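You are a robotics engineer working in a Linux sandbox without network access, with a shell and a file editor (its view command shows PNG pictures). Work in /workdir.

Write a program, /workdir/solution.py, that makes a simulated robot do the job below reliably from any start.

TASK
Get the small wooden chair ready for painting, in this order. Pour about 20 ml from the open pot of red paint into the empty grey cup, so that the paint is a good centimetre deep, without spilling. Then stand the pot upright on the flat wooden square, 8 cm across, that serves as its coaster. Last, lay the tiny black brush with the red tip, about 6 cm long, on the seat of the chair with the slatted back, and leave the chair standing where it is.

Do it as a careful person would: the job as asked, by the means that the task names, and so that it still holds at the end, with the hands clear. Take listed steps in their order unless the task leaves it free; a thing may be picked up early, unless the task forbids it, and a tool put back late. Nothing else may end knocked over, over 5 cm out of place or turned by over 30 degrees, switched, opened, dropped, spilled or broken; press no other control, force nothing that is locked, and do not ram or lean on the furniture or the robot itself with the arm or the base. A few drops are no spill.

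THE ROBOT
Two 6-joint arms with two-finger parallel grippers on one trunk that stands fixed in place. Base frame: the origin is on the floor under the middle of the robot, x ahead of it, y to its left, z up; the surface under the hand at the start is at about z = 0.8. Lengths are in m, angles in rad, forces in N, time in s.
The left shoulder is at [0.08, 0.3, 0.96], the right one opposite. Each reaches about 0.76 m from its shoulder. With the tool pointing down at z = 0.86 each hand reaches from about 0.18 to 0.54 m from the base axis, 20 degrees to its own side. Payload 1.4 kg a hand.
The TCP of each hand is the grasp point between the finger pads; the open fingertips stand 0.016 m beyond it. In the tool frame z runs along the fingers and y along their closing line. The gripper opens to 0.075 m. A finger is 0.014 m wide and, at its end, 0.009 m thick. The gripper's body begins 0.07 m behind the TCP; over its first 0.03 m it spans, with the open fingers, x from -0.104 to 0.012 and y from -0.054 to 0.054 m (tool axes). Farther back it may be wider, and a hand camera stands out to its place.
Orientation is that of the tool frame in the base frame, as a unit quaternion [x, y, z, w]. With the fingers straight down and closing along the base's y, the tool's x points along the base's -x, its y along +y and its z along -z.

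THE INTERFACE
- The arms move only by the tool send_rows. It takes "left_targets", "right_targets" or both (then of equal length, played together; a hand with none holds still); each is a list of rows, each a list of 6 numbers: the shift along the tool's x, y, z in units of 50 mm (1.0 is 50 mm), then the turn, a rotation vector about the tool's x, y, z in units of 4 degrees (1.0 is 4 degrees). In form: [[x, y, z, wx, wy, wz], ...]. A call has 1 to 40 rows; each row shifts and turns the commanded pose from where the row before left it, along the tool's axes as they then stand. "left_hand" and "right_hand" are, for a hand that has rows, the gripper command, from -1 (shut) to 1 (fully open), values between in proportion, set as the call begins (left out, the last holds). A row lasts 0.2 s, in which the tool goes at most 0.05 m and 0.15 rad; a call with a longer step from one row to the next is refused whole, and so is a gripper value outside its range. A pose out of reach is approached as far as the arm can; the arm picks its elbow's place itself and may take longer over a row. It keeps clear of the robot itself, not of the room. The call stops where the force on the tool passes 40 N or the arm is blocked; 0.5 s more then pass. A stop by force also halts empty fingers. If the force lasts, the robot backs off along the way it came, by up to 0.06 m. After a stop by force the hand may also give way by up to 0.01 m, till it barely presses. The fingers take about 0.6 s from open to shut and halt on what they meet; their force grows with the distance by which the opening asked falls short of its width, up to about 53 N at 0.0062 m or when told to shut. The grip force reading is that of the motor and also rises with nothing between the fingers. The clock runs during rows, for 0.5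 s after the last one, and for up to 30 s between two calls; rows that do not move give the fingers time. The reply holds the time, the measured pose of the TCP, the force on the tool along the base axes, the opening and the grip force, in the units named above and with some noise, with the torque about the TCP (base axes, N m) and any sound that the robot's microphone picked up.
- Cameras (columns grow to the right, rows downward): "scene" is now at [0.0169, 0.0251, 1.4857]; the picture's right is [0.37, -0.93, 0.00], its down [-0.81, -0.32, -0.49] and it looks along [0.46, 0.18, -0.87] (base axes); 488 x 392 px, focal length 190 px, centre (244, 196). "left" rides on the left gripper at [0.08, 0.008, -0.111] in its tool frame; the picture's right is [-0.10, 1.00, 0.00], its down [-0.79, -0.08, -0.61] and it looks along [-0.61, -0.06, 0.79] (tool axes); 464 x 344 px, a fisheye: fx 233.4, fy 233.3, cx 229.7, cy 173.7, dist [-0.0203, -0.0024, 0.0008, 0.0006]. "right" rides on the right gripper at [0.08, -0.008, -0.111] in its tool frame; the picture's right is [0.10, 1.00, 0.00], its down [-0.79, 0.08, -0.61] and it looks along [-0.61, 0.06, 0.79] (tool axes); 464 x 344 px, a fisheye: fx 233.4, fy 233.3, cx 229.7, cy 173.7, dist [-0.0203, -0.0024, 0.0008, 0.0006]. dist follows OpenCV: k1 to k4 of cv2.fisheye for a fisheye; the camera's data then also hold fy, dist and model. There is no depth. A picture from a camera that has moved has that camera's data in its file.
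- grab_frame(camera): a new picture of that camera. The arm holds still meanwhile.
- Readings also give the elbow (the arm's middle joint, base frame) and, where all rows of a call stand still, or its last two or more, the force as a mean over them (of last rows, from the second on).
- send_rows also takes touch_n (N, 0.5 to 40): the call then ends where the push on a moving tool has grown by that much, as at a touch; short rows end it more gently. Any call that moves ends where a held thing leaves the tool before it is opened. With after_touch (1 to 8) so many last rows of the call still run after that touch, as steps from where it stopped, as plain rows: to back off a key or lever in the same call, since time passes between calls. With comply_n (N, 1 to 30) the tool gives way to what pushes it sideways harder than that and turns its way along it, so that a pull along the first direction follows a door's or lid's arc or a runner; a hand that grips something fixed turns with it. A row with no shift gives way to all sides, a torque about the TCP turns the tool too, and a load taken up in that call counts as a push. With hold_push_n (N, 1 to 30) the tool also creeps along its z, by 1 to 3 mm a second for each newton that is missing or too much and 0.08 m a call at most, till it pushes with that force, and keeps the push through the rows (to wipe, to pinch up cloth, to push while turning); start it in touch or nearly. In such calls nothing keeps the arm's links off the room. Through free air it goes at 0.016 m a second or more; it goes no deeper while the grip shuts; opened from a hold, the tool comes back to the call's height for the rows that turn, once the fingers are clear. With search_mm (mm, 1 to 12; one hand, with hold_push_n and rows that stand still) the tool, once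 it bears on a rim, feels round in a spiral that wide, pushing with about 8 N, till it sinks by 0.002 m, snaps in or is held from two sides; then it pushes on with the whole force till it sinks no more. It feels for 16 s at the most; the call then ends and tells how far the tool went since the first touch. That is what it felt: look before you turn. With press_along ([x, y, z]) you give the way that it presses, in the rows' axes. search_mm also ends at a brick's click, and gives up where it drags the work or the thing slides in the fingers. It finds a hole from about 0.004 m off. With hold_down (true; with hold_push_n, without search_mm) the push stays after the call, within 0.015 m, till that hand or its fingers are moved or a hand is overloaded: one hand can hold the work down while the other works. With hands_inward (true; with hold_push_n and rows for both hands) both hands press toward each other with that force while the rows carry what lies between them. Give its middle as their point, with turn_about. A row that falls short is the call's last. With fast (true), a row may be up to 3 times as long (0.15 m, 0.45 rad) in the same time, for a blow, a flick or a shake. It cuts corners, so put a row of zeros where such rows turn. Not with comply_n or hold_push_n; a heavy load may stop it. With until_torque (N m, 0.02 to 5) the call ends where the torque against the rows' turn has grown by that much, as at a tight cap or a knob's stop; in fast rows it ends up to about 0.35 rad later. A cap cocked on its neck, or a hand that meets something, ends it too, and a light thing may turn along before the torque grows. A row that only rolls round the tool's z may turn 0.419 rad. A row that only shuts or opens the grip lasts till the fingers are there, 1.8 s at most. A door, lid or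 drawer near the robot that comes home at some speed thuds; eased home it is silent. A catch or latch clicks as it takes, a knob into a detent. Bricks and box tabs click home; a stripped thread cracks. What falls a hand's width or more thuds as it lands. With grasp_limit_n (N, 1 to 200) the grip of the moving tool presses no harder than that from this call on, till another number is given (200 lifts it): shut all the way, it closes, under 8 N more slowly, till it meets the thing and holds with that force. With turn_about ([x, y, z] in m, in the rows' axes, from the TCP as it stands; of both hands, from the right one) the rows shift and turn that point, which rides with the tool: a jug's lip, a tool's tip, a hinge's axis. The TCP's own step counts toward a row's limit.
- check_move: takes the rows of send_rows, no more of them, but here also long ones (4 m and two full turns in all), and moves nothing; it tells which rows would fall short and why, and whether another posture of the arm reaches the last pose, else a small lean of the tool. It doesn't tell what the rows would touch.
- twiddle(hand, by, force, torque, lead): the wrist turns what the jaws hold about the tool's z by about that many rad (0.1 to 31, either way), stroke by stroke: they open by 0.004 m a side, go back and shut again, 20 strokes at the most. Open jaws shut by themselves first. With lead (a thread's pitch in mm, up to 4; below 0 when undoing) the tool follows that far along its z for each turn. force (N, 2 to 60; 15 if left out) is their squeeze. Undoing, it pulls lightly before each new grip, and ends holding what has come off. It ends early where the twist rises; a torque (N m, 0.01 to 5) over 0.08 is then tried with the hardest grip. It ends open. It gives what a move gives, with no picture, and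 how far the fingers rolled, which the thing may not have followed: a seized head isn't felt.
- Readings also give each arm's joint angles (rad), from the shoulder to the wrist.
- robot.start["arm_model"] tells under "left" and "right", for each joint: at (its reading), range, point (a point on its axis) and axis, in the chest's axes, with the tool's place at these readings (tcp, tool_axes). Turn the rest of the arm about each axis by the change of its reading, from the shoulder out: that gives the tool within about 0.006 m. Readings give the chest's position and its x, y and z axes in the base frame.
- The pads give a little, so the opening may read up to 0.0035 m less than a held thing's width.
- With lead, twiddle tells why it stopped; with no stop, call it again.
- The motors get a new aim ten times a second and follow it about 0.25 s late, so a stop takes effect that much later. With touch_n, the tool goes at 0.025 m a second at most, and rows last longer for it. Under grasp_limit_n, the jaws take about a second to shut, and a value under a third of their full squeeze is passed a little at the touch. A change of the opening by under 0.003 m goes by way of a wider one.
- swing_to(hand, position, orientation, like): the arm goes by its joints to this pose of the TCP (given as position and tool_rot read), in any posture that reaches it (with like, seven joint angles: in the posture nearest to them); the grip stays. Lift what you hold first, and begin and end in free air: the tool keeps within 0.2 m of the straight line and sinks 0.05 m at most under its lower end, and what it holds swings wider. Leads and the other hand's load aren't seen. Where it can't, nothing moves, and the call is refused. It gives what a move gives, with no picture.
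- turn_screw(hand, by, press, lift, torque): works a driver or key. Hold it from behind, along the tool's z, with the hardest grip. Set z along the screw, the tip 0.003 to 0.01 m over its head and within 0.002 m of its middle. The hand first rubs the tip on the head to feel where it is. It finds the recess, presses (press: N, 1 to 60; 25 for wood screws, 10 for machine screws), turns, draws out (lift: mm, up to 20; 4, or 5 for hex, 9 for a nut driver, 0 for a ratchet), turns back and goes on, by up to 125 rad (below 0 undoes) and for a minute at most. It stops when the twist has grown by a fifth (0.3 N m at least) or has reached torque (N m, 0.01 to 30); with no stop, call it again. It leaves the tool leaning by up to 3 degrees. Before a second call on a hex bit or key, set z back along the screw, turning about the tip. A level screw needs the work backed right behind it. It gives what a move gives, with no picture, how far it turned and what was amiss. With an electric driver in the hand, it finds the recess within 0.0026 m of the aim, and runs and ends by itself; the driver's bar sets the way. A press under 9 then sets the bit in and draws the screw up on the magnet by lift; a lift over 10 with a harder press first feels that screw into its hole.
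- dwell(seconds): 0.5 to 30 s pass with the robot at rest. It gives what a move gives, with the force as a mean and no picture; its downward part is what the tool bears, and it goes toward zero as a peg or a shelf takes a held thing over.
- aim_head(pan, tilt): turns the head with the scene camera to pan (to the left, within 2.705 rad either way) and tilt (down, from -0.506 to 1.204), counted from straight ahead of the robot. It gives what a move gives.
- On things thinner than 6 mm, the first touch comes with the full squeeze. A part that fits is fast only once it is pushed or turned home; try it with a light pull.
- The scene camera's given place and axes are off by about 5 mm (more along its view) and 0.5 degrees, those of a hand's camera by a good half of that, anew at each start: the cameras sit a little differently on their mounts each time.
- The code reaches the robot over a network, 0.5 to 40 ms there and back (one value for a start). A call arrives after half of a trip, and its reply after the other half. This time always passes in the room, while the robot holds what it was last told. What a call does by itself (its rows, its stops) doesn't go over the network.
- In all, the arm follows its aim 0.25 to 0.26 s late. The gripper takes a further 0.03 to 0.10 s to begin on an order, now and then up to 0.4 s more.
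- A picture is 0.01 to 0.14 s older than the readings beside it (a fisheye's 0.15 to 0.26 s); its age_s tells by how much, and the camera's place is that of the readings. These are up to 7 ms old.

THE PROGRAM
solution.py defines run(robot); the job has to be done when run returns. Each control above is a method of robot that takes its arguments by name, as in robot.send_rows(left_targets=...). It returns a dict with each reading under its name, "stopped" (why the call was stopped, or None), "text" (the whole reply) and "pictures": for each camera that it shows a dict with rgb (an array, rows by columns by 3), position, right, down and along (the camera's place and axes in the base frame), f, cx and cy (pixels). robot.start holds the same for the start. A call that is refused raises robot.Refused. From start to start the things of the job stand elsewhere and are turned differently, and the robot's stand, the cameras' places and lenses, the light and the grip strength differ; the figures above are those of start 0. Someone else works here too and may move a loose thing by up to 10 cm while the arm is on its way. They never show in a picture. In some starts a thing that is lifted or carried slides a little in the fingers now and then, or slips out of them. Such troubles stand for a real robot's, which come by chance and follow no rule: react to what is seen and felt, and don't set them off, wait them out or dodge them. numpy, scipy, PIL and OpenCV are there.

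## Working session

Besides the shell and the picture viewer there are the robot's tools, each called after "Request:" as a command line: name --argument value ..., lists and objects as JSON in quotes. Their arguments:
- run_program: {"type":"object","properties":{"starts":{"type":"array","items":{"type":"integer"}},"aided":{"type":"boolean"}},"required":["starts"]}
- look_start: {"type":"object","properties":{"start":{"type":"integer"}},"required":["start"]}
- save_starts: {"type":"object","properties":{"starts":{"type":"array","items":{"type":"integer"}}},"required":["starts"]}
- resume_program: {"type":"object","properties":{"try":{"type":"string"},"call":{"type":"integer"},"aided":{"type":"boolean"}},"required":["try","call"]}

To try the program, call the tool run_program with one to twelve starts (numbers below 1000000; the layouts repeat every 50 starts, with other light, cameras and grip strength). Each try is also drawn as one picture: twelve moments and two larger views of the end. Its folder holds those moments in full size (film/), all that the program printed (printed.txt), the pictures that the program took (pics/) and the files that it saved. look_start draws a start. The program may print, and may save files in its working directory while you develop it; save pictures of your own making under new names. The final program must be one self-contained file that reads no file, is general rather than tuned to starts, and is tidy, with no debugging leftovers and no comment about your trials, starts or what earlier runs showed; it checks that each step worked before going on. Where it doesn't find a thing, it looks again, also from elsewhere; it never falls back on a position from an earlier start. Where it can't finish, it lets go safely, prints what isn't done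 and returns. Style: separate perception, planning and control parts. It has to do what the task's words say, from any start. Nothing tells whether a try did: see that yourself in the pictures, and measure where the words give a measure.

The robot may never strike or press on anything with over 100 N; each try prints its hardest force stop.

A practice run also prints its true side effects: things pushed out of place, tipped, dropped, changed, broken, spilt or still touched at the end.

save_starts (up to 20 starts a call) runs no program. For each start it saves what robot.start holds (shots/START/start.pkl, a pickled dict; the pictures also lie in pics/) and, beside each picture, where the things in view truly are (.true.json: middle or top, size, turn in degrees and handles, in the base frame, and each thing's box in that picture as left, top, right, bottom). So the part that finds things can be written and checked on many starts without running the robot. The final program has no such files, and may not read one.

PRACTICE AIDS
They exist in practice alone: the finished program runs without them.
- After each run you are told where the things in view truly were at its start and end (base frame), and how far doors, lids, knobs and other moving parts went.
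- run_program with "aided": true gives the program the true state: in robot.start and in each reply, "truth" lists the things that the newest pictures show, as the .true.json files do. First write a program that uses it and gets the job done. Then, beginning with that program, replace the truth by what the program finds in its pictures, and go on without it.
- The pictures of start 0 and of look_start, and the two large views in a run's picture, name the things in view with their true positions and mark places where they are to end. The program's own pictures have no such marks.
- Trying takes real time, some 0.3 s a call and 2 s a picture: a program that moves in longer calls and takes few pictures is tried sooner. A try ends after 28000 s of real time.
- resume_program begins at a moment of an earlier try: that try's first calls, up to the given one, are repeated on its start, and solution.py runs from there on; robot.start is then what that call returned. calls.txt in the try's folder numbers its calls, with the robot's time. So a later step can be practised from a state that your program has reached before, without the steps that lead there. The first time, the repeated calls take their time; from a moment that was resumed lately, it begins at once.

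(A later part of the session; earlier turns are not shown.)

```bash
cd /workdir && cat src/d_control.py && sed -n 1,250p src/e_task.py
```

```text
# ======================================================================================
# Control: moving the soft arms exactly, gripping and feeling for a surface
# ======================================================================================

class Trouble(Exception):
    """A step did not go as planned; the caller may look again and retry."""


BRISK, CARRY, GENTLE, TIPPING = 0.028, 0.014, 0.006, 0.0025


class Arm:
    """One arm. Each joint sags under its load and, through friction, trails its command by a
    dead band that grows with that load. The command is therefore led by the sag and by the
    band in the direction of travel; what is left over is learnt on the way as a bias.
    A nearly straight arm sways if its elbow moves fast, so the elbow's step a row is limited.
    `offset` is how far the readings were last seen to lie from the head's view of the scene,
    and `usual_offset` is how far they may be expected to at the next place."""

    SAG = np.array([0.0, 0.005, 0.002, 0.075, 0.06, 0.0])
    BAND = np.array([0.003, 0.004, 0.003, 0.003, 0.004, 0.004])
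    BAND_GROWTH = np.array([0.0, 0.0105, 0.009, 0.072, 0.08, 0.0])
    ELBOW_STEP = ([0.5, 1.1], [0.012, 0.1])
    ROW_SHIFT, ROW_TURN, MOST_ROWS = 0.05, rad(4.0), 40

    def __init__(self, robot, side):
        self.robot, self.side = robot, side
        self.reading = robot.start
        self.command = self.pose
        self.bias, self.excess = np.zeros(6), np.zeros(6)
        self.offset, self.usual_offset = np.zeros(3), np.zeros(3)
        self.grip = None

    @property
    def pose(self):
        rot = Rotation.from_quat(self.reading[f"{self.side}_tool_rot"]).as_matrix()
        return Pose(np.array(self.reading[f"{self.side}_position"]), rot)

    @property
    def joints(self):
        return inverse(self.side, self.pose)

    @property
    def opening(self):
        return self.reading[f"{self.side}_gripper_width"]

    @property
    def load(self):
        return self.grip.load if self.grip else NO_LOAD

    @property
    def held(self):
        return Balls(self.pose.points(self.load[:, :3]), self.load[:, 3])

    @property
    def holds_pot(self):
        return bool(self.grip) and self.grip.thing is POT

    @property
    def parked(self):
        return np.abs(self.joints - inverse(self.side, parked_pose(self.side)))[:3].max() < 0.1

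    def _sag_and_band(self, joints):
        moment = gravity_load(self.side, joints, 0.25 if self.holds_pot else 0.0)
        return self.bias + self.SAG * moment, self.BAND + self.BAND_GROWTH * np.abs(moment)

    def _lead(self):
        """How far each joint's command is ahead of the joint beyond the sag, and its band."""
        sag, band = self._sag_and_band(self.joints)
        return inverse(self.side, self.command) - self.joints - sag, band

    def wait(self, seconds):
        self.reading = self.robot.dwell(seconds=seconds)

    def _send(self, rows, **options):
        self.reading = self.robot.send_rows(**{f"{self.side}_targets": rows}, **options)
        fell_short = "out of reach" in self.reading["text"]
        if self.reading["stopped"] or fell_short:
            self.command, self.bias = self.pose, np.zeros(6)
            raise Trouble(f"the {self.side} arm stopped: {self.reading['stopped'] or 'out of reach'}")

    def _command_joints(self, joints):
        """Sends a sequence of commanded joint vectors as rows of tool steps."""
        rows, ends = [], []
        last = self.command
        for pose in (forward(self.side, q) for q in joints):
            twist = turn_vector(last.rot.T @ pose.rot)
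            parts = int(max(norm(pose.pos - last.pos) / 0.048, norm(twist) / 0.145)) + 1
            stride = (pose.pos - last.pos) / parts
            for _ in range(parts):
                row = np.concatenate([last.rot.T @ stride / self.ROW_SHIFT,
                                      twist / parts / self.ROW_TURN])
                last = Pose(last.pos + stride, last.rot @ turn(twist / parts))
                rows.append(row.tolist())
                ends.append(last)
        for first in range(0, len(rows), self.MOST_ROWS):
            batch = rows[first:first + self.MOST_ROWS]
            self._send(batch)
            self.command = ends[first + len(batch) - 1]

    def follow(self, path, pace=BRISK, learning=0.3):
        """Moves along a joint path from where the arm is. `pace` is the longest step a row,
        for the whole path or for each of its points."""
        start = self.joints
        path = np.vstack([start, path])
        if joint_slack(path).min() < min(joint_slack(start), 0.0) - 0.002:
            raise Trouble(f"the way leads out of the {self.side} arm's reach")
        tool = forward(self.side, path)
        stretching = np.abs(np.diff(path[:, 2])) / np.interp(path[1:, 2], *self.ELBOW_STEP)
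        strides = np.maximum(norm(np.diff(tool.pos, axis=0)), 0.25 * turn_between(tool[:-1], tool[1:]))
        length = np.concatenate([[0.0], np.cumsum(np.maximum(strides / pace, stretching) + 1e-9)])
        count = int(np.ceil(length[-1])) + 4
        speed = np.minimum(np.minimum(np.arange(1, count + 1) / 2.5, (np.arange(count, 0, -1) / 6) ** 1.5), 1.0)
        marks = np.cumsum(speed) / speed.sum() * length[-1]
        wanted = np.stack([np.interp(marks, length, path[:, i]) for i in range(6)], axis=1)

        senses = [np.clip(np.divide(*self._lead()), -1.0, 1.0)]
        for stride in np.diff(np.vstack([start, wanted]), axis=0):
            senses.append(np.clip(senses[-1] + np.clip(stride / 0.0015, -1.0, 1.0), -1.0, 1.0))
        sag, band = self._sag_and_band(wanted)
        self._command_joints(np.clip(wanted + sag + senses[1:] * band,
                                     JOINT_LOW - [0.04, 0.04, 0.1, 0.04, 0.04, 0.03], JOINT_HIGH + 0.035))
        note("moved", np.max(pace), (self.pose.pos - tool.pos[-1]) * 1000, strides.sum() * 1000, learning)

        lead, band = self._lead()
        beyond = np.abs(lead) > band
        slid = (np.abs(senses[-1]) > 0.99) & (np.abs(self.joints - start) > 0.003)
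        excess = lead - band * np.sign(np.where(beyond, lead, senses[-1]))
        self.excess = np.clip(excess, -0.012, 0.012) * (beyond | slid)
        self.bias += learning * self.excess

    def settle(self, goal, tolerance):
        for _ in range(2):
            if norm(self.pose.pos - goal.pos) < tolerance and turn_between(self.pose, goal) < 8 * tolerance:
                break
            self.bias += 0.4 * self.excess
            self.follow([nearest_joints(self.side, goal)], GENTLE)

    def line(self, goal, pace=CARRY, tolerance=None):
        """Moves the tool straight to the goal, and settles there if a tolerance is given."""
        self.follow(nearest_joints(self.side, straight_line(self.pose, goal))[1:], pace)
        if tolerance:
            self.settle(goal, tolerance)

    def lower_until_touch(self, goal, beyond, lag, step=0.0025):
        """Steps down through the goal till the tool stays `lag` behind; True on such a touch.
        A swaying arm may rise on the way, so it is the lowest height reached that counts."""
        lowest = height = self.pose.pos[2]
        while height > goal.pos[2] - beyond - lag:
            height -= step
            level = Pose(vector(goal.pos[0], goal.pos[1], height), goal.rot)
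            self.follow([nearest_joints(self.side, level)], GENTLE, learning=0.0)
            lowest = min(lowest, self.pose.pos[2])
            if lowest - height > lag:
                return True
        return False

    def ease(self, lift):
        """Takes back the command to `lift` above the place where the tool rests."""
        self.follow([nearest_joints(self.side, self.pose.shifted(lift * UP))], GENTLE, learning=0.0)

    def set_opening(self, width):
        self._send([[0.0] * 6], **{f"{self.side}_hand": float(2 * width / FULL_OPENING - 1)})

    def let_go(self, width):
        self.grip = None
        self.set_opening(width)

    def squeeze(self, force):
        self._send([[0.0] * 6], grasp_limit_n=force, **{f"{self.side}_hand": -1.0})


# ======================================================================================
# The job: looking, fetching, pouring and putting down, each checked before the next
# ======================================================================================

HEAD_AIMS = ((0.1, 0.62), (0.15, 0.93), (-0.4, 0.7), (0.6, 0.7))
SEARCH_SPOTS = ((0.5, 0.14), (0.5, -0.08), (0.48, 0.36), (0.66, 0.22), (0.66, 0.0), (0.45, -0.28), (0.64, -0.22))
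MARGINS_AND_FLARES = ((0.045, 0.4), (0.033, 0.4), (0.033, 0.25), (0.02, 0.25), (0.02, 0.12), (0.008, 0.12))
SQUEEZE = {POT: 30.0, BRUSH: 20.0}
TOUCH_LAG, RELEASE_LIFT = {POT: 0.006, BRUSH: 0.0042}, {POT: -0.002, BRUSH: 0.001}
HELD_OPENING, MOST_SLIDE = {POT: (0.040, 0.052), BRUSH: (0.0012, 0.008)}, 0.009
WANTED_ML, LEAST_ML, TRIES = 20.0, 15.0, 10
TOP_HEIGHT = {COASTER: COASTER_HEIGHT, CHAIR: SEAT_HEIGHT}
MOST_OFF_COASTER, MOST_OFF_SEAT = (0.014, 0.018, 0.022), 0.026


def reachable(side, tool, give):
    """The tool's pose, leaning a little if the reach needs it; the arm may fall short by `give`."""
    tool = standoff(side, tool, 0.0, rad(8))
    if reach_slack(side, tool, give) < 0.0:
        raise Trouble(f"the {side} arm cannot reach so far")
    return tool


class Job:
    def __init__(self, robot):
        self.robot = robot
        self.arms = {side: Arm(robot, side) for side in SIDES}
        self.scene = Scene()
        self.planner = Planner(self.scene)
        self.aim = None
        self.missed_at_last_look = dict.fromkeys(THINGS, 0)
        self.most_tilt, self.surplus = FIRST_DROP_TILT, 0.0

    # ---- looking ---------------------------------------------------------------------

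    def head_picture(self, aim):
        if aim != self.aim:
            self.robot.aim_head(pan=aim[0], tilt=aim[1])
            self.aim = aim
        screens = sum((arm_obstacle(arm.side, arm.joints, arm.opening, arm.load)
                       for arm in self.arms.values()), NO_BALLS)
        return Picture(self.robot.grab_frame(camera="scene")["pictures"]["scene"], screens)

    def hand_picture(self, arm):
        screens = hand_screens(arm.pose, arm.opening)
        return Picture(self.robot.grab_frame(camera=arm.side)["pictures"][arm.side], screens)

    def missing(self, things=THINGS):
        held = [arm.grip.thing for arm in self.arms.values() if arm.grip]
        return [thing for thing in things if thing not in self.scene.poses and thing not in held]

    def look_down(self, things, spot, radius):
        """Seeks things with a free hand's camera from above a spot of the table."""
        rating, tool, arm = max(((*self.planner.vantage(arm.side, spot), arm) for arm in self.arms.values()
                                 if not arm.grip), key=lambda option: option[0])
        if rating > 0.05:
            self.travel(arm, tool)
            picture = self.hand_picture(arm)
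            self.park()
            self.scene.seek(picture, things, spot, radius)

    def inspect(self, thing):
        """Checks from right above what has been taken for a thing from afar."""
        self.look_down([thing], self.scene.poses.pop(thing).pos[:2], 0.08)
        if thing not in self.scene.poses:
            self.scene.doubt(thing)

    def look_round(self, needed):
        """Seeks with the head; returns a picture of the table with no arm in it, if it took one."""
        overview = None
        for aim in HEAD_AIMS[:1] + HEAD_AIMS:
            picture = self.head_picture(aim)
            if aim == HEAD_AIMS[0]:
                self.scene.follow(picture)
            if all(arm.parked for arm in self.arms.values()):
                overview, sought = overview or picture, self.missing()
                self.scene.seek(picture, sought)
                if CHAIR in sought and CHAIR in self.scene.poses:
                    note("scene", self.scene.poses)
                    self.inspect(CHAIR)
            if not self.missing(needed):
                break
            self.park()
        return overview

    def survey(self, *needed):
        """Brings the scene up to date, looking again and from elsewhere for the needed things."""
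        needed += (CHAIR,)
        overview = self.look_round(needed)
        for spot in SEARCH_SPOTS:
            sought = self.missing(needed)
            if not sought:
                break
            self.look_down(sought, spot, 0.16)
            for thing in sought:
                if thing in self.scene.poses and norm(self.scene.poses[thing].pos[:2] - spot) > 0.1:
                    self.inspect(thing)
        note("scene", self.scene.poses)
        if overview:
            self.scene.map_ground(overview)
        if self.missing(needed):
            self.scene.doubted.clear()
            self.withdraw()
            raise Trouble(f"the {self.missing(needed)[0].name} is nowhere to be seen")

    def sight(self, arm, thing, expected, reach, picture, turns=(0.0,), least_visible=0.0):
        """The thing's pose as this arm's readings would have it, or None if it is not there."""
        shift = expected.pos - self.scene.poses[thing].pos
        others = {other: pose.shifted(shift) for other, pose in self.scene.poses.items()
                  if other is not thing and pose.pos[2] > self.scene.poses[thing].pos[2] - 0.004}
        sighting = track(picture.behind(body_balls(others) + arm.held), thing, expected, reach, FROM_HAND, turns)
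        note("sight", thing, expected, sighting, arm)
        return sighting.pose if sighting and sighting.visible > least_visible else None

    def recognise(self, arm, thing, picture):
        """The first close look at a thing: it must be the right one, and stand as was planned for."""
        expected = self.scene.poses[thing].shifted(arm.usual_offset)
        seen = self.sight(arm, thing, expected, 0.04, picture, SMALL_TURNS[:len(thing.yaws)], 0.5)
        if seen is None or norm(seen.pos - expected.pos) > 0.05:
            return None
        return seen if thing is not CUP or has_colours(picture, CUP, seen.pos, close_cup_colours) else None

    def search_seat(self):
        """Looks for the brush on the chair; returns how far from the seat's middle it lies, or None."""
        rating, tool, arm = max(((*self.planner.looking_at_seat(arm.side, arm.opening), arm)
                                 for arm in self.arms.values()), key=lambda option: option[0])
        if rating == 0.0:
            return None
        self.travel(arm, tool.shifted(arm.usual_offset))
        picture = self.hand_picture(arm)
        self.park()
        chair = self.recognise(arm, CHAIR, picture)
        brush = chair and brush_on_seat(picture, chair)
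        note("seat", brush and brush.pos * 1000)
        if brush:
            self.scene.place(BRUSH, self.scene.poses[CHAIR] @ brush)
        return brush and brush.pos[:2]

    def place_neighbours(self, arm, landmark, picture):
        """Places the tall things beside a landmark by the look that has just placed that."""
        correction = self.scene.corrections[landmark][arm.side]
        for thing, planned in list(self.scene.poses.items()):
            if thing in (POT, CUP, CHAIR) and 0.0 < norm(planned.pos - self.scene.poses[landmark].pos) < 0.18:
                seen = self.sight(arm, thing, correction @ planned, 0.026, picture, least_visible=0.65)
                if seen and norm(seen.pos - correction.point(planned.pos)) < 0.035:
                    middle = (correction.inverse() @ seen).point(thing.middle)
                    self.scene.place(thing, Pose(vector(*middle[:2], planned.pos[2]), correction.rot.T @ seen.rot))

    def check_hold(self, arm, picture=None):
        """Checks that the fingers hold their thing, and measures how the pot lies in them.
        Returns how far it has sunk; it may have slid down to where its neck catches."""
        grip = arm.grip
        low, high = HELD_OPENING[grip.thing]
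        if not low < arm.opening < high:
            arm.grip = None
            raise Trouble(f"the {grip.thing.name} is not in the hand")
        expected = arm.pose @ grip.hold
        if grip.thing is POT:
            picture = picture or self.hand_picture(arm)
            sighting = (track(picture, POT, expected, 0.012, IN_HAND)
                        or track(picture, POT, expected.shifted(-0.018 * UP), 0.012, IN_HAND))
            note("hold", grip.thing, expected, sighting, arm)
            if sighting:
                grip.hold = arm.pose.inverse() @ sighting.pose
        return expected.pos[2] - (arm.pose @ grip.hold).pos[2]

    # ---- moving ----------------------------------------------------------------------

    def travel(self, arm, goal, pace=None):
        """Takes the hand to a pose in free air, with as much room as can be had."""
        goal = forward(arm.side, nearest_joints(arm.side, goal))
        space = CarrySpace(arm.side, arm.grip.hold) if arm.holds_pot else JointSpace(arm.side)
        checker = self.planner.checker(arm.side, arm.opening, arm.load)
        checker.obstacles += [arm_obstacle(other.side, other.joints, other.opening)
                              for other in self.arms.values() if other is not arm]
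        for margin, flare in MARGINS_AND_FLARES:
            path = plan_path(space, checker, arm.pose, goal, margin, flare, arm.offset)
            if path is not None:
                room = checker.clearance(path, arm.offset)
                note("travel", margin * 1000, flare * 10, room[0] * 1000, room.min() * 1000, room[-1] * 1000)
                return arm.follow(path, np.clip(0.003 + 0.55 * room, GENTLE, pace or (CARRY if arm.grip else BRISK)))
        raise Trouble(f"there is no free way for the {arm.side} arm")

    def park(self):
        """Takes both arms out of the head camera's view, with what they hold."""
        for arm in self.arms.values():
            if not arm.parked:
                height = min(arm.pose.pos[2] + 0.06 if CHAIR in self.scene.poses else 1.03, 1.03)
                spare = rad(30) - (arm.pose @ arm.grip.hold).tilt if arm.holds_pot else rad(50)
                arm.follow(plan_rise(arm.side, arm.pose, height, max(spare, 0.0)), CARRY if arm.grip else BRISK)
                self.travel(arm, parked_pose(arm.side, np.pi - arm.grip.hold.tilt) if arm.holds_pot
                            else parked_pose(arm.side))
                arm.offset = arm.usual_offset

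    def withdraw(self):
        """Leaves what the hands hold at a bare place and parks both arms."""
        for arm in self.arms.values():
            if arm.grip:
                if CHAIR not in self.scene.poses:
                    self.park()
                self.put_on_table(arm, self.planner.setting_aside(arm.grip, arm.pose))
        self.park()

    def correct(self, arm, landmark, first=False, needed=True):
        """Looks at a thing and notes the correction from planned poses to this arm's readings."""
        planned, corrections = self.scene.poses[landmark], self.scene.corrections[landmark]
        picture = self.hand_picture(arm)
        if arm.grip:
            self.check_hold(arm, picture)
        if first:
            seen = self.recognise(arm, landmark, picture)
        else:
            seen = self.sight(arm, landmark, corrections[arm.side] @ planned, 0.012, picture)
        if seen is None and not needed:
            return corrections[arm.side]
        if seen is None:
            (self.scene.doubt if first else self.scene.forget)(landmark)
            self.scene.seek(picture.behind(arm.held), [landmark], planned.pos[:2], 0.14)
            raise Trouble(f"the {landmark.name} is not where it was expected")
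        corrections[arm.side] = seen @ planned.inverse()
        arm.offset = arm.pose.pos - corrections[arm.side].inverse().point(arm.pose.pos)
        if first:
            arm.usual_offset = (arm.usual_offset + seen.point(landmark.middle) - planned.point(landmark.middle)) / 2
            self.place_neighbours(arm, landmark, picture)
        return corrections[arm.side]

    def home_in(self, grip, landmark, plan, last, lean=3.5):
        """Nears the pose that the plan chooses at a thing to within `last`, looking three times,
        and plans anew after the first look. Returns the pose and its correction. Where the last
        look has failed twice after good ones, the view from there is poor and may be done without."""
        def above(distance):
            return standoff(arm.side, correction @ grip.tool(pose), distance, lean * max(distance, 0.03))

        def choose(like=None):
            rating, chosen = plan(grip, like)
            note("plan", rating)
            if rating == 0.0:
                raise Trouble(f"the {arm.side} arm cannot reach the {landmark.name} like this")
            return chosen

        arm = self.arms[grip.side]
        pose = choose()
        for _ in range(3):
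            lookout = self.planner.lookout(arm.side, arm.opening, arm.load, grip.tool(pose), lean * FAR)
            self.travel(arm, lookout.shifted(arm.usual_offset))
            correction = self.correct(arm, landmark, first=True)
            earlier, pose = pose, choose(pose)
            if turn_between(earlier, pose) < rad(20):
```

```bash
cd /workdir && sed -n 250,480p src/e_task.py
```

```text
            if turn_between(earlier, pose) < rad(20):
                break
        self.travel(arm, above(NEAR), CARRY)
        correction = self.correct(arm, landmark)
        arm.line(above(last), GENTLE)
        needed = self.missed_at_last_look[landmark] < 2
        self.missed_at_last_look[landmark] += 1
        correction = self.correct(arm, landmark, needed=needed)
        self.missed_at_last_look[landmark] = 0
        return pose, correction

    def back_off(self, arm, distance):
        arm.line(standoff(arm.side, arm.pose, distance, 3.5 * distance), CARRY)

    # ---- handling --------------------------------------------------------------------

    def pick(self, grip):
        arm, thing = self.arms[grip.side], grip.thing
        arm.set_opening(OPENINGS[thing])
        planned, correction = self.home_in(grip, thing, self.planner.picking, 0.014)
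        pose = correction @ planned
        goal = reachable(arm.side, grip.tool(pose), 0.002)
        if thing is BRUSH:
            arm.line(goal.shifted(0.006 * UP), GENTLE, 0.0015)
            if not arm.lower_until_touch(goal, 0.012, TOUCH_LAG[BRUSH]):
                raise Trouble("the fingers did not meet the table")
            arm.ease(-0.0025)
        else:
            arm.line(goal, GENTLE, 0.002)
        arm.squeeze(SQUEEZE[thing])
        hold = arm.pose.inverse() @ pose if thing is POT else grip.hold
        arm.grip = replace(grip, hold=Pose(hold.pos * [1, 0, 1], grip.hold.rot), liking=1.0)
        self.scene.forget(thing)
        arm.line(arm.pose.shifted(0.012 * UP), GENTLE)
        self.back_off(arm, 0.04)
        if self.check_hold(arm) > MOST_SLIDE:
            self.put_down(arm, planned, correction, 0.007)
            raise Trouble(f"the {thing.name} slid in the fingers and has been put back")

    def put_down(self, arm, pose, correction, doubt):
        """Sets the held thing down by feel, from as much above as its height is in doubt.
        Returns the pose in which it is then seen, and the picture that shows it."""
        grip = arm.grip
        goal = reachable(arm.side, grip.tool(correction @ pose), 0.005)
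        arm.line(goal.shifted(doubt * UP), GENTLE, 0.0015)
        if not arm.lower_until_touch(goal, doubt + 0.02, TOUCH_LAG[grip.thing]):
            raise Trouble(f"the {grip.thing.name} met nothing to rest on")
        note("touch", (arm.pose.pos - goal.pos) * 1000)
        left_at = arm.pose @ grip.hold
        arm.ease(RELEASE_LIFT[grip.thing])
        note("eased", (arm.pose.pos - goal.pos) * 1000)
        arm.let_go(min(OPENINGS[grip.thing], arm.opening + 0.014 if grip.thing is BRUSH else 1.0))
        self.scene.place(grip.thing, pose)
        self.back_off(arm, NEAR)
        expected = Pose(left_at.pos, correction.rot @ yawed(pose.yaw))
        picture = self.hand_picture(arm)
        seen = self.sight(arm, grip.thing, expected, 0.016, picture)
        self.back_off(arm, FAR - NEAR)
        if seen is None:
            self.scene.forget(grip.thing)
            raise Trouble(f"the {grip.thing.name} is not where it was put down")
        return seen, picture

    def put_on_table(self, arm, pose):
        correction = Pose(arm.usual_offset * [1, 1, 0])
        self.travel(arm, standoff(arm.side, arm.grip.tool(correction @ pose), 0.07, 0.25))
        self.put_down(arm, pose, correction, 0.024)

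    def put_on(self, thing, support, plan):
        """Fetches a thing and puts it on another; returns how far from that one's middle it ends."""
        arm = self.fetch(thing, plan, support)
        pose, correction = self.home_in(arm.grip, support, plan, 0.02)
        seen, picture = self.put_down(arm, pose, correction, 0.007)
        planned = correction.inverse() @ seen
        self.scene.place(thing, Pose(vector(*planned.pos[:2], TABLE_Z + TOP_HEIGHT[support]), planned.rot))
        expected = correction @ self.scene.poses[support]
        under = self.sight(arm, support, expected, 0.016, picture) or expected
        self.park()
        note("on seat" if thing is BRUSH else "on coaster", under.inverse().point(seen.pos) * 1000)
        return under.inverse().point(seen.pos)[:2]

    def fetch(self, thing, use, needed):
        """Gets the thing into a hand in a grip that suits its use; returns that arm."""
        for _ in range(3):
            self.survey(thing, needed)
            held = next((arm.grip for arm in self.arms.values() if arm.grip), None)
            grip, stopover = self.planner.fetching(thing, use, held)
            if grip is None:
                self.reconsider(thing, needed, held)
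                raise Trouble(f"there is no way to bring the {thing.name} to the {needed.name}")
            note("fetch", grip, stopover)
            arm = self.arms[grip.side]
            if not held:
                self.pick(grip)
            if stopover is None:
                return arm
            self.put_on_table(arm, stopover)
            self.withdraw()
        raise Trouble(f"no grip on the {thing.name} suits its use")

    def reconsider(self, thing, needed, held):
        """Where no plan is found, first the view is cleared, then the hand is emptied,
        and only with both hands free are the two things themselves checked."""
        if not held:
            self.inspect(needed)
            self.inspect(thing)
        elif self.arms[held.side].parked:
            self.withdraw()
        else:
            self.park()

    @property
    def poured(self):
        """Millilitres in the cup: what the pot cannot hold at its greatest tilt so far, plus
        what the paint's depth has shown to be in there beyond that."""
        return pot_capacity(FIRST_DROP_TILT) - pot_capacity(self.most_tilt) + self.surplus

    def tip(self, arm, cup, azimuth, goal):
        """Tips the pot over the cup, in stages between which both are sighted anew.
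        While no paint runs, the pot may stay a little short of its place."""
        tilt = angle_between((arm.pose @ arm.grip.hold).axis(2), cup.axis(2))
        for stage in [*np.arange(max(tilt + rad(6), rad(35)), goal - rad(1.5), rad(6)), goal]:
            tilts = np.linspace(tilt, stage, 12)[1:]
            tools = arm.grip.tool(pouring_pose(arm.grip, cup, azimuth, tilts))
            reached = reach_slack(arm.side, tools, np.interp(tilts, rad([32, 38]), [RESTING_GIVE, 0.0])) > 0.001
            arm.follow(nearest_joints(arm.side, tools)[reached], TIPPING if stage > rad(38) else GENTLE)
            picture = self.hand_picture(arm)
            self.check_hold(arm, picture)
            if angle_between(picture.camera.pos - cup.point(CUP.middle), cup.axis(2)) < rad(76):
                cup = blend(cup, self.sight(arm, CUP, cup, 0.01, picture) or cup, 0.5)
            tilt = angle_between((arm.pose @ arm.grip.hold).axis(2), cup.axis(2))
            self.most_tilt = max(self.most_tilt, tilt)
            note("tilt", np.degrees([stage, tilt]))
        return cup

    def gauge(self, arm, cup, reach):
        """Checks the amount poured against the paint's depth; False where that is hidden.
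        The depth is the rougher measure, so a small difference counts only in part."""
        picture = self.hand_picture(arm)
        cup = self.sight(arm, CUP, cup, reach, picture)
        depth = cup and paint_depth(picture.behind(arm.held), cup)
        if depth is not None:
            self.surplus = 0.0
            difference = millilitres(depth) - self.poured
            self.surplus = difference - np.clip(0.65 * difference, -3.5, 3.5)
        note("depth", np.degrees(self.most_tilt), self.poured, depth and millilitres(depth))
        return depth is not None

    # ---- the three steps -------------------------------------------------------------

    def pour(self):
        arm = self.fetch(POT, self.planner.pouring, CUP)
        resting, correction = self.home_in(arm.grip, CUP, self.planner.pouring, 0.0, lean=0.0)
        cup, gauged = correction @ self.scene.poses[CUP], False
        self.scene.tests[CUP] = used_cup_colours
        for _ in range(4):
            if self.poured > WANTED_ML - 1.5 or self.most_tilt > FULLEST_TILT:
                break
            more = min(WANTED_ML - self.poured, 0.65 * WANTED_ML)
            goal = min(tilt_for_more(self.most_tilt, more), FULLEST_TILT + rad(3))
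            try:
                cup = self.tip(arm, cup, resting.yaw, goal)
                arm.wait(5.0)
            finally:
                if arm.grip:
                    cup = self.tip(arm, cup, resting.yaw, resting.tilt)
            arm.wait(4.0)
            gauged = self.gauge(arm, cup, 0.008)
        arm.wait(20.0)
        arm.line(standoff(arm.side, arm.pose, NEAR, 0.0), GENTLE)
        rating, beside = self.planner.looking_into_cup(arm.grip, resting)
        if not gauged and rating > 0.0:
            self.travel(arm, correction @ arm.grip.tool(beside))
            self.gauge(arm, cup, 0.02)
        if self.poured < LEAST_ML and self.most_tilt < FULLEST_TILT:
            raise Trouble("there is too little paint in the cup")

    def stand_pot(self):
        self.survey(POT, COASTER)
        if self.scene.off_coaster() < 0.01:
            return
        for allowed in MOST_OFF_COASTER:
            if norm(self.put_on(POT, COASTER, self.planner.standing_on_coaster)) < allowed:
                return
        raise Trouble("the pot stands over the coaster's edge")

    def lay_brush(self):
        place = self.search_seat() if self.missing([BRUSH, CHAIR]) == [BRUSH] else None
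        if place is None:
            place = self.put_on(BRUSH, CHAIR, self.planner.laying_on_seat)
        if np.abs(place).max() > MOST_OFF_SEAT:
            raise Trouble("the brush lies at the seat's edge")

    def recover(self):
        """Backs away from whatever went wrong."""
        for arm in self.arms.values():
            if arm.grip and arm.opening < HELD_OPENING[arm.grip.thing][0]:
                arm.grip = None
            if not arm.parked:
                with contextlib.suppress(Trouble):
                    self.back_off(arm, NEAR)

    def carry_out(self, step):
        """Tries a step till it has worked or the tries are used up."""
        for _ in range(TRIES):
            try:
                if not any(arm.grip for arm in self.arms.values()):
                    self.withdraw()
                step()
                return True
            except (Trouble, self.robot.Refused, ValueError) as trouble:
                print(f"Trying again: {trouble}.")
                self.recover()
        return False


def run(robot):
    job = Job(robot)
    steps = [(job.pour, "pouring the paint"), (job.stand_pot, "standing the pot on its coaster"),
             (job.lay_brush, "laying the brush on the chair")]
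    while steps and job.carry_out(steps[0][0]):
        print(f"Done: {steps.pop(0)[1]}.")
    job.carry_out(job.withdraw)
    if steps:
        print("Not done: " + "; ".join(name for _, name in steps) + ".")
```

```bash
cd /workdir && cat src/b2_fit.py src/b3_scene.py
```

```text
@dataclass
class Sighting:
    pose: Pose
    score: float
    visible: float

    @property
    def merit(self):
        return self.score * min(self.visible + 0.3, 1.0)


def edge_response(picture, pixels, steps, samples):
    rise = dot(picture.sample(pixels + steps) - picture.sample(pixels - steps), samples[:, 6:9])
    return np.where(rise > 0, rise, -rise * samples[:, 9])


def in_picture(picture, pose, samples):
    """Pixels of the outline samples, and the unit steps across the edges there."""
    pixels = picture.project(pose.points(samples[:, :3]))
    beside = picture.project(pose.points(samples[:, :3] + 0.0005 * samples[:, 3:6]))
    return pixels, unit(beside - pixels)


def numbered(parts):
    return np.vstack(parts), np.repeat(np.arange(len(parts)), [len(part) for part in parts])


def visible_outline(picture, thing, pose):
    """The outline's samples that the picture shows, their parts' numbers, and their share."""
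    samples, numbers = numbered(thing.outline(pose.inverse().point(picture.camera.pos)))
    seen = picture.shows(pose.points(samples[:, :3]))
    return samples[seen], numbers[seen], seen.mean()


def outline_score(responses, numbers):
    """From 0 to 1; high only where every part of the outline lies on a matching edge."""
    means = [np.tanh(responses[..., numbers == n]).mean(axis=-1) for n in np.unique(numbers)]
    return np.exp(np.mean(np.log(np.maximum(means, 0.0) + 0.1), axis=0)) - 0.1


def judge(picture, thing, pose):
    samples, numbers, share = visible_outline(picture, thing, pose)
    if share < 0.2:
        return Sighting(pose, 0.0, share)
    pixels, normals = in_picture(picture, pose, samples)
    responses = edge_response(picture, pixels, 1.2 * normals, samples)
    return Sighting(pose, outline_score(responses, numbers), share)


def fit(picture, thing, pose, spread, prior=None, reaches=(5, 4, 3, 2, 2, 2)):
    """Pulls the outline onto the nearest matching edges. `spread` tells how far the pose
    may differ from the prior: along the thing's x, y and z, and in turns about them."""
    prior = prior or pose
    axes = np.kron(np.eye(2), prior.rot)
    stiffness = 1 / np.square(spread)
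    if len(thing.yaws) == 1:
        stiffness[5] = 1e8
    for reach in reaches:
        samples, _, share = visible_outline(picture, thing, pose)
        if share < 0.2:
            break
        pixels, normals = in_picture(picture, pose, samples)
        offsets = np.arange(-reach, reach + 0.1, 0.25)
        probes = pixels + offsets[:, None, None] * normals
        responses = edge_response(picture, probes, normals, samples)
        best = np.argmax(responses * np.exp(-0.5 * (offsets[:, None] / reach) ** 2), axis=0)
        near = np.abs(offsets[:, None] - offsets[best]) <= 1.0
        mass = near * np.maximum(responses, 1e-3) ** 4
        found = (mass * offsets[:, None]).sum(axis=0) / mass.sum(axis=0)
        trust = 0.25 * np.tanh(np.maximum(responses[best, np.arange(len(best))], 0.0))

        pivot = pose.point(thing.middle)
        nudges = 1e-4 * axes.T
        nudged = Pose(pivot + nudges[:, :3], turn(nudges[:, 3:])) @ pose.shifted(-pivot)
        slopes = dot(picture.project(nudged.points(samples[:, :3])) - pixels, normals).T / 1e-4
        drift = np.append(pivot - prior.point(thing.middle), turn_vector(pose.rot @ prior.rot.T)) @ axes
        step = np.zeros(6)
        for _ in range(4):
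            weights = trust / (1 + ((found - slopes @ step) / (0.3 * reach)) ** 2)
            step = np.linalg.solve(slopes.T @ (weights[:, None] * slopes) + np.diag(stiffness),
                                   slopes.T @ (weights * found) - stiffness * drift)
        step = axes @ step
        pose = Pose(pivot + step[:3], turn(step[3:])) @ pose.shifted(-pivot)
    return judge(picture, thing, pose)


def search(picture, thing, places, rotations, spread, count, apart):
    """Tries the outline at all places in all rotations and fits the best few, best first."""
    eye, middle = picture.camera.pos, np.median(places, axis=0)
    width = np.clip(0.002 / picture.pixel_size(middle), 1.2, 3.0)
    bearings = wrap(azimuth_of(eye - places) - azimuth_of(eye - middle))
    facing = yawed(bearings * (np.ptp(places, axis=0).max() > 0.15))
    scores = np.zeros((len(rotations), len(places)))
    for index, rot in enumerate(rotations):
        parts = [part[::len(part) // 25 + 1] for part in thing.outline(rot.T @ (eye - middle))]
        samples, numbers = numbered(parts)
        pixels, normals = in_picture(picture, Pose(places, facing @ rot), samples)
        scores[index] = outline_score(edge_response(picture, pixels, width * normals, samples), numbers)
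    sightings = []
    while scores.max() > 0 and len(sightings) < count:
        index, best = np.unravel_index(np.argmax(scores), scores.shape)
        sightings.append(fit(picture, thing, Pose(places[best], facing[best] @ rotations[index]),
                             spread, reaches=(1.5 * width + 0.2,) * 3 + (2, 2)))
        turned = norm(turn_vector(rotations @ rotations[index].T))
        scores[norm(places - places[best]) + 0.02 * turned[:, None] < apart] = 0.0
    return sorted(sightings, key=lambda sighting: -sighting.merit)


def best_near(picture, thing, expected, reach, spread, turns=(0.0,)):
    """The best sighting within `reach` of where the thing is expected, however poor it is."""
    frame = align(UP, unit(picture.camera.pos - expected.point(thing.middle)))
    across = np.arange(-reach, reach + 0.001, 0.002)
    offsets = vector(*grid(across, across, 0.0))
    offsets = offsets[norm(offsets) < reach + 0.001]
    rotations, found = yawed(np.array(turns)) @ expected.rot, []
    for depth in [0.0, -reach / 2, reach / 2] if reach > 0.025 and thing is not BRUSH else [0.0]:
        places = expected.pos + (offsets + depth * UP) @ frame.T
        found += search(picture, thing, places, rotations, spread, 5, 0.0035)
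    found = sorted(found, key=lambda sighting: -sighting.merit)[:6]
    found = [fit(picture, thing, s.pose, spread, expected, reaches=(3, 2, 2)) for s in found]
    return max(found, default=Sighting(expected, 0.0, 0.0), key=lambda sighting: sighting.merit * np.exp(
        -(angle_between(sighting.pose.axis(2), expected.axis(2)) / 0.3) ** 2))


def track(picture, thing, expected, reach, spread, turns=(0.0,)):
    """The thing's sighting near where it is expected, or None. A narrow search may ask for less."""
    best = best_near(picture, thing, expected, reach, spread, turns)
    least = thing.least_scores[picture.from_hand] * np.interp(reach, [0.012, 0.024], [0.8, 1.0])
    return best if best.score > least else None


def has_colours(picture, thing, places, test):
    return test(picture.sample(picture.project(places[..., None, :] + thing.spots)))


def likely_places(picture, thing, places, test):
    places = places[picture.shows(places + thing.middle)]
    return places[has_colours(picture, thing, places, test)]


def coloured_right(picture, thing, sighting, test):
    near = vector([0, -1, 1, 0, 0], [0, 0, 0, -1, 1], 0) * 0.002
    return has_colours(picture, thing, sighting.pose.pos + near, test).any()


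def candidates(picture, thing, test):
    """The head's sightings of the thing anywhere on the table, where the colours pass the test."""
    places = likely_places(picture, thing, table_points(0.004), test)
    found = search(picture, thing, places, yawed(thing.yaws), ON_TABLE, 8, 0.015) if len(places) else []
    return [sighting for sighting in found if coloured_right(picture, thing, sighting, test)]


def close_candidates(picture, thing, spot, radius):
    """A hand's sightings of the thing round a spot. The outline changes much from place to
    place, so the search goes tile by tile, and at three heights, since the table's is in doubt."""
    area = table_points(0.003 if thing is BRUSH else 0.004)
    area = area[(norm(area[:, :2] - spot) < radius) & (norm(area - picture.camera.pos) < 0.9 * CLOSE_RANGE)]
    test, found = close_cup_colours if thing is CUP else thing.colours, []
    for height in [0.0] if thing is BRUSH else [0.0, -0.016, 0.016]:
        places = likely_places(picture, thing, area + height * UP, test)
        tiles = np.round((places[:, :2] - spot) / 0.1) @ [1, 10]
        for tile in np.unique(tiles):
            found += search(picture, thing, places[tiles == tile], yawed(thing.yaws), FROM_HAND,
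                            4 if thing is CHAIR else 2, 0.008)
    found = sorted(found, key=lambda sighting: -sighting.merit)[:10]
    found = [fit(picture, thing, s.pose, FROM_HAND, on_table(*s.pose.pos[:2], s.pose.yaw)) for s in found]
    return [s for s in found if s.visible > 0.7 and s.pose.tilt < rad(9) and abs(s.pose.pos[2] - TABLE_Z) < 0.033
            and has_colours(picture, thing, s.pose.pos, test)]


def brush_on_seat(picture, chair):
    """The brush's pose in the chair's frame if a hand's picture shows it on the seat, else None."""
    places = chair.points(vector(*grid(*[np.arange(-half, half, 0.0025) for half in SEAT_HALF]), SEAT_HEIGHT))
    found = search(picture, BRUSH, places, chair.rot @ yawed(BRUSH.yaws), ON_TABLE, 6, 0.005)
    return chair.inverse() @ found[0].pose if found and found[0].merit > BRUSH.least_scores[1] else None


def body_balls(poses, without=(), margin=0.0):
    return sum((Balls(pose.points(thing.body[:, :3]), thing.body[:, 3] + margin)
                for thing, pose in poses.items() if thing not in without), NO_BALLS)


def assign(eye, options, settled):
    """The best sighting for as many things as can have one, with no thing inside or behind another."""
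    def apart(one, other):
        if {one[0], other[0]} == {POT, COASTER}:
            return True
        if BRUSH not in (one[0], other[0]) and norm((one[1].pos - other[1].pos)[:2]) < 0.045:
            return False
        middle, body = one[1].point(one[0].middle), body_balls(dict([other]))
        return body.distance(middle) > 0 and (other[0] is BRUSH or not body.hide(middle, eye))

    def worth(choice):
        chosen = [(thing, s) for thing, s in zip(options, choice) if s]
        placed = [(thing, s.pose) for thing, s in chosen]
        pairs = itertools.chain(itertools.permutations(placed, 2), itertools.product(placed, settled))
        return sum(s.merit for _, s in chosen) if all(apart(*pair) for pair in pairs) else -1.0

    best = max(itertools.product(*[found[:4] + [None] for found in options.values()]), key=worth)
    return {thing: s for thing, s in zip(options, best) if s}


class Ground:
    """The table as the head camera shows it: where it is bare, and what else may stand on it.
    Whatever is neither bare table nor a known thing counts as up to 0.1 m high."""

    STEP = 0.01

    def __init__(self, picture, known):
        light = (-picture.colours @ DARK).astype(np.float32)
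        tint = np.maximum(np.abs(picture.colours @ RED) / 0.05, np.abs(picture.colours @ WARM) / 0.08)
        bare = tint < np.interp(picture.glare, [0.0, 0.25], [1.0, 1.6])
        bare &= (light > 0.45) & (ndimage.morphological_gradient(light, size=3) < 0.16)
        bare = ndimage.binary_opening(bare, iterations=2).astype(np.float32)

        cells = table_points(self.STEP)
        cells = cells.reshape(len(np.unique(cells[:, 0])), -1, 3)
        voxels = cells[:, :, None] + np.arange(11)[:, None] * self.STEP * UP
        on_bare = picture.sample(picture.project(voxels), bare) > 0.5
        shown = picture.shows(voxels)
        free = on_bare[..., 0] & shown[..., 0]
        patches = ndimage.label(free)[0]
        free = patches == np.argmax(np.bincount(patches[free]))

        eye = picture.camera.pos
        solid = np.logical_and.accumulate(~on_bare & shown & ~known.hide(2 * voxels - eye, eye), axis=2)
        beyond_front_edge = np.logical_or.accumulate(free, axis=0)
        standing = ndimage.binary_opening(solid[..., 1] & beyond_front_edge, np.ones((2, 2)))
        solid = np.pad(solid & standing[..., None], [(0, 0), (0, 0), (0, 20)])
        self.cells = cells
        self.bare_radius = self.STEP * ndimage.distance_transform_edt(np.pad(free, 1))[1:-1, 1:-1]
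        self.field = self.STEP * ndimage.distance_transform_edt(~solid)

    def distance(self, points):
        index = np.moveaxis((points - self.cells[0, 0]) / self.STEP, -1, 0)
        return ndimage.map_coordinates(self.field, index, order=1, mode="nearest")

    def bare_places(self, radius):
        return self.cells[::3, ::3][self.bare_radius[::3, ::3] >= radius]


def inner_radius(depth):
    """The radius of the cup's inside at a depth of paint."""
    return CUP_FLOOR[0] + (CUP_MOUTH - CUP_FLOOR[0]) * depth / (CUP_HEIGHT - CUP_FLOOR[1])


def millilitres(depth):
    low, high = inner_radius(0.0), inner_radius(depth)
    return 1e6 * np.pi * depth * (low ** 2 + low * high + high ** 2) / 3


def paint_depth(picture, cup):
    """How deep the paint in the cup is, from its line on the far wall; None where that is hidden."""
    eye = cup.inverse().point(picture.camera.pos)
    depths = np.arange(-0.003, 0.030, 0.0005)[:, None, None]
    wall = inner_radius(depths) * arc(1.0, 0.0, azimuth_of(eye) + np.pi, 1.1, 25)
    wall = wall + (CUP_FLOOR[1] + depths) * UP
    at_mouth = wall + (eye - wall) * (CUP_HEIGHT - wall[..., 2:]) / (eye[2] - wall[..., 2:])
    seen = (norm(at_mouth[..., :2]) < CUP_MOUTH - 0.001) & picture.shows(cup.points(wall))
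    colours = picture.sample(picture.project(cup.points(wall)))
    redness = colours @ RED / (colours[..., 0] + 0.1)
    fall, usable = redness[:-6] - redness[6:], seen[:-6] & seen[6:]
    steps = np.array([np.median(f[u]) if u.sum() >= 6 else np.nan for f, u in zip(fall, usable)])
    if not np.any(steps > 0.15):
        return 0.0 if np.isfinite(steps[:12]).any() and np.median(redness[:18][seen[:18]]) < 0.2 else None
    weights = np.nan_to_num(steps - 0.75 * np.nanmax(steps)).clip(0.0)
    weights[np.abs(np.arange(len(steps)) - np.nanargmax(steps)) > 5] = 0.0
    return float(weights @ depths[3:-3].ravel() / weights.sum())


# How far a fit may move a pose: along x, y and z, and in turns about them.
ON_TABLE = np.array([0.05, 0.05, 1e-5, 1e-4, 1e-4, 1.0])
FROM_HAND = np.array([0.03, 0.03, 0.012, 0.06, 0.06, 0.5])
IN_HAND = np.array([0.005, 0.003, 0.005, 0.04, 0.1, 0.1])
SMALL_TURNS = rad([0, -12, 12])


class Scene:
    """Where the things stand that are in no hand, and what else is on the table.

    `marks` are the sightings by which the head found things. `corrections` holds, for each
    thing and arm, how that arm's readings were seen to err beside the thing. `chair_range`
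    is the space to keep out of while the chair's place is not known.
    """

    def __init__(self):
        self.poses, self.marks = {}, {}
        self.corrections = {thing: {} for thing in THINGS}
        self.tests = {thing: thing.colours for thing in THINGS}
        self.doubted = []
        self.ground = None
        self.chair_range = Block(on_table(0.62, 0.0), (0.3, 1.0, CHAIR_HEIGHT + 0.01))

    def place(self, thing, pose):
        self.poses[thing] = Pose(pose.pos, yawed(pose.yaw))
        self.corrections[thing] = {}

    def forget(self, thing):
        self.corrections[thing] = {}
        self.marks.pop(thing, None)
        self.poses.pop(thing, None)

    def doubt(self, thing):
        """Forgets a thing that a closer look did not find, and trusts the head's sighting less."""
        if thing in self.marks:
            self.doubted.append((thing, self.marks[thing].pose))
        self.forget(thing)

    def follow(self, picture):
        """Follows the things in the head's picture, and forgets those that have left their places."""
        for thing, pose in list(self.poses.items()):
            view, mark = picture.behind(body_balls(self.poses, without=[thing])), self.marks.get(thing)
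            if mark is None:
                sighting = track(view, thing, pose, 0.024 if thing is BRUSH else 0.036, ON_TABLE)
                if sighting and sighting.visible > 0.9 and coloured_right(view, thing, sighting, self.tests[thing]):
                    self.marks[thing] = sighting
                    self.place(thing, Pose(vector(*sighting.pose.pos[:2], pose.pos[2]), pose.rot))
                continue
            sighting = fit(view, thing, mark.pose, ON_TABLE, reaches=(3, 2, 2))
            shift = (sighting.pose.pos - mark.pose.pos) * [1, 1, 0]
            covered = thing is COASTER and self.off_coaster() < COASTER_HALF[0]
            if sighting.visible > 0.7 and sighting.score < 0.55 * mark.score and not covered:
                self.forget(thing)
            elif sighting.visible > 0.6 and sighting.score > 0.75 * mark.score and norm(shift) > 0.004:
                mark.pose = sighting.pose
                self.place(thing, pose.shifted(shift))

    def credit(self, thing, pose):
        """How likely a place is: things for the job are within reach, and not where they were missed."""
        doubts = sum(thing is other and norm(place.pos - pose.pos) < 0.02 for other, place in self.doubted)
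        distance = min(norm((pose.pos - shoulder_axis(side))[:2]) for side in SIDES)
        return 0.6 ** doubts * np.interp(distance, [0.66, 0.78], [1.0, 0.6])

    def options(self, picture, thing, spot, radius):
        """The sightings that may be the thing, best first. One on which hand and head agree counts more."""
        if not picture.from_hand:
            found = [replace(s, score=s.score * self.credit(thing, s.pose))
                     for s in candidates(picture, thing, self.tests[thing])]
        elif thing is CHAIR and thing in self.marks:
            agreed = best_near(picture, thing, self.marks[thing].pose, 0.04, FROM_HAND, SMALL_TURNS)
            found = [replace(agreed, score=1.15 * agreed.score)]
            if agreed.merit < 0.5:
                found += close_candidates(picture, thing, spot, radius)
        else:
            found = close_candidates(picture, thing, spot, radius)
        found = [s for s in found if s.merit > thing.least_scores[picture.from_hand]]
        return sorted(found, key=lambda sighting: -sighting.merit)

    def seek(self, picture, things, spot=None, radius=None):
        """Looks for the things: with the head all over the table, with a hand round a spot. The hand
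        is surer of what a thing is and of how it is turned, the head of its place among the others."""
        options = {thing: self.options(picture, thing, spot, radius) for thing in things}
        eye = picture.camera.pos
        for thing, sighting in assign(eye, options, list(self.poses.items())).items():
            if not picture.from_hand:
                self.marks[thing] = sighting
            elif thing in self.marks and norm(self.marks[thing].pose.pos - sighting.pose.pos) > 0.06:
                self.doubt(thing)
            self.place(thing, on_table(*self.marks.get(thing, sighting).pose.pos[:2], sighting.pose.yaw))
            if thing is CHAIR and picture.from_hand:
                self.chair_range = Post(sighting.pose.pos, 0.18, CHAIR_HEIGHT + 0.01)
        if POT in things and self.off_coaster() < COASTER_HALF[0]:
            ray = eye - self.poses[POT].pos
            self.place(POT, self.poses[POT].shifted(COASTER_HEIGHT * ray / ray[2]))

    def off_coaster(self):
        """How far the pot stands from the coaster's middle."""
        if POT not in self.poses or COASTER not in self.poses:
            return np.inf
        return norm((self.poses[POT].pos - self.poses[COASTER].pos)[:2])

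    def map_ground(self, picture):
        self.ground = Ground(picture, body_balls(self.poses, margin=0.012))
```

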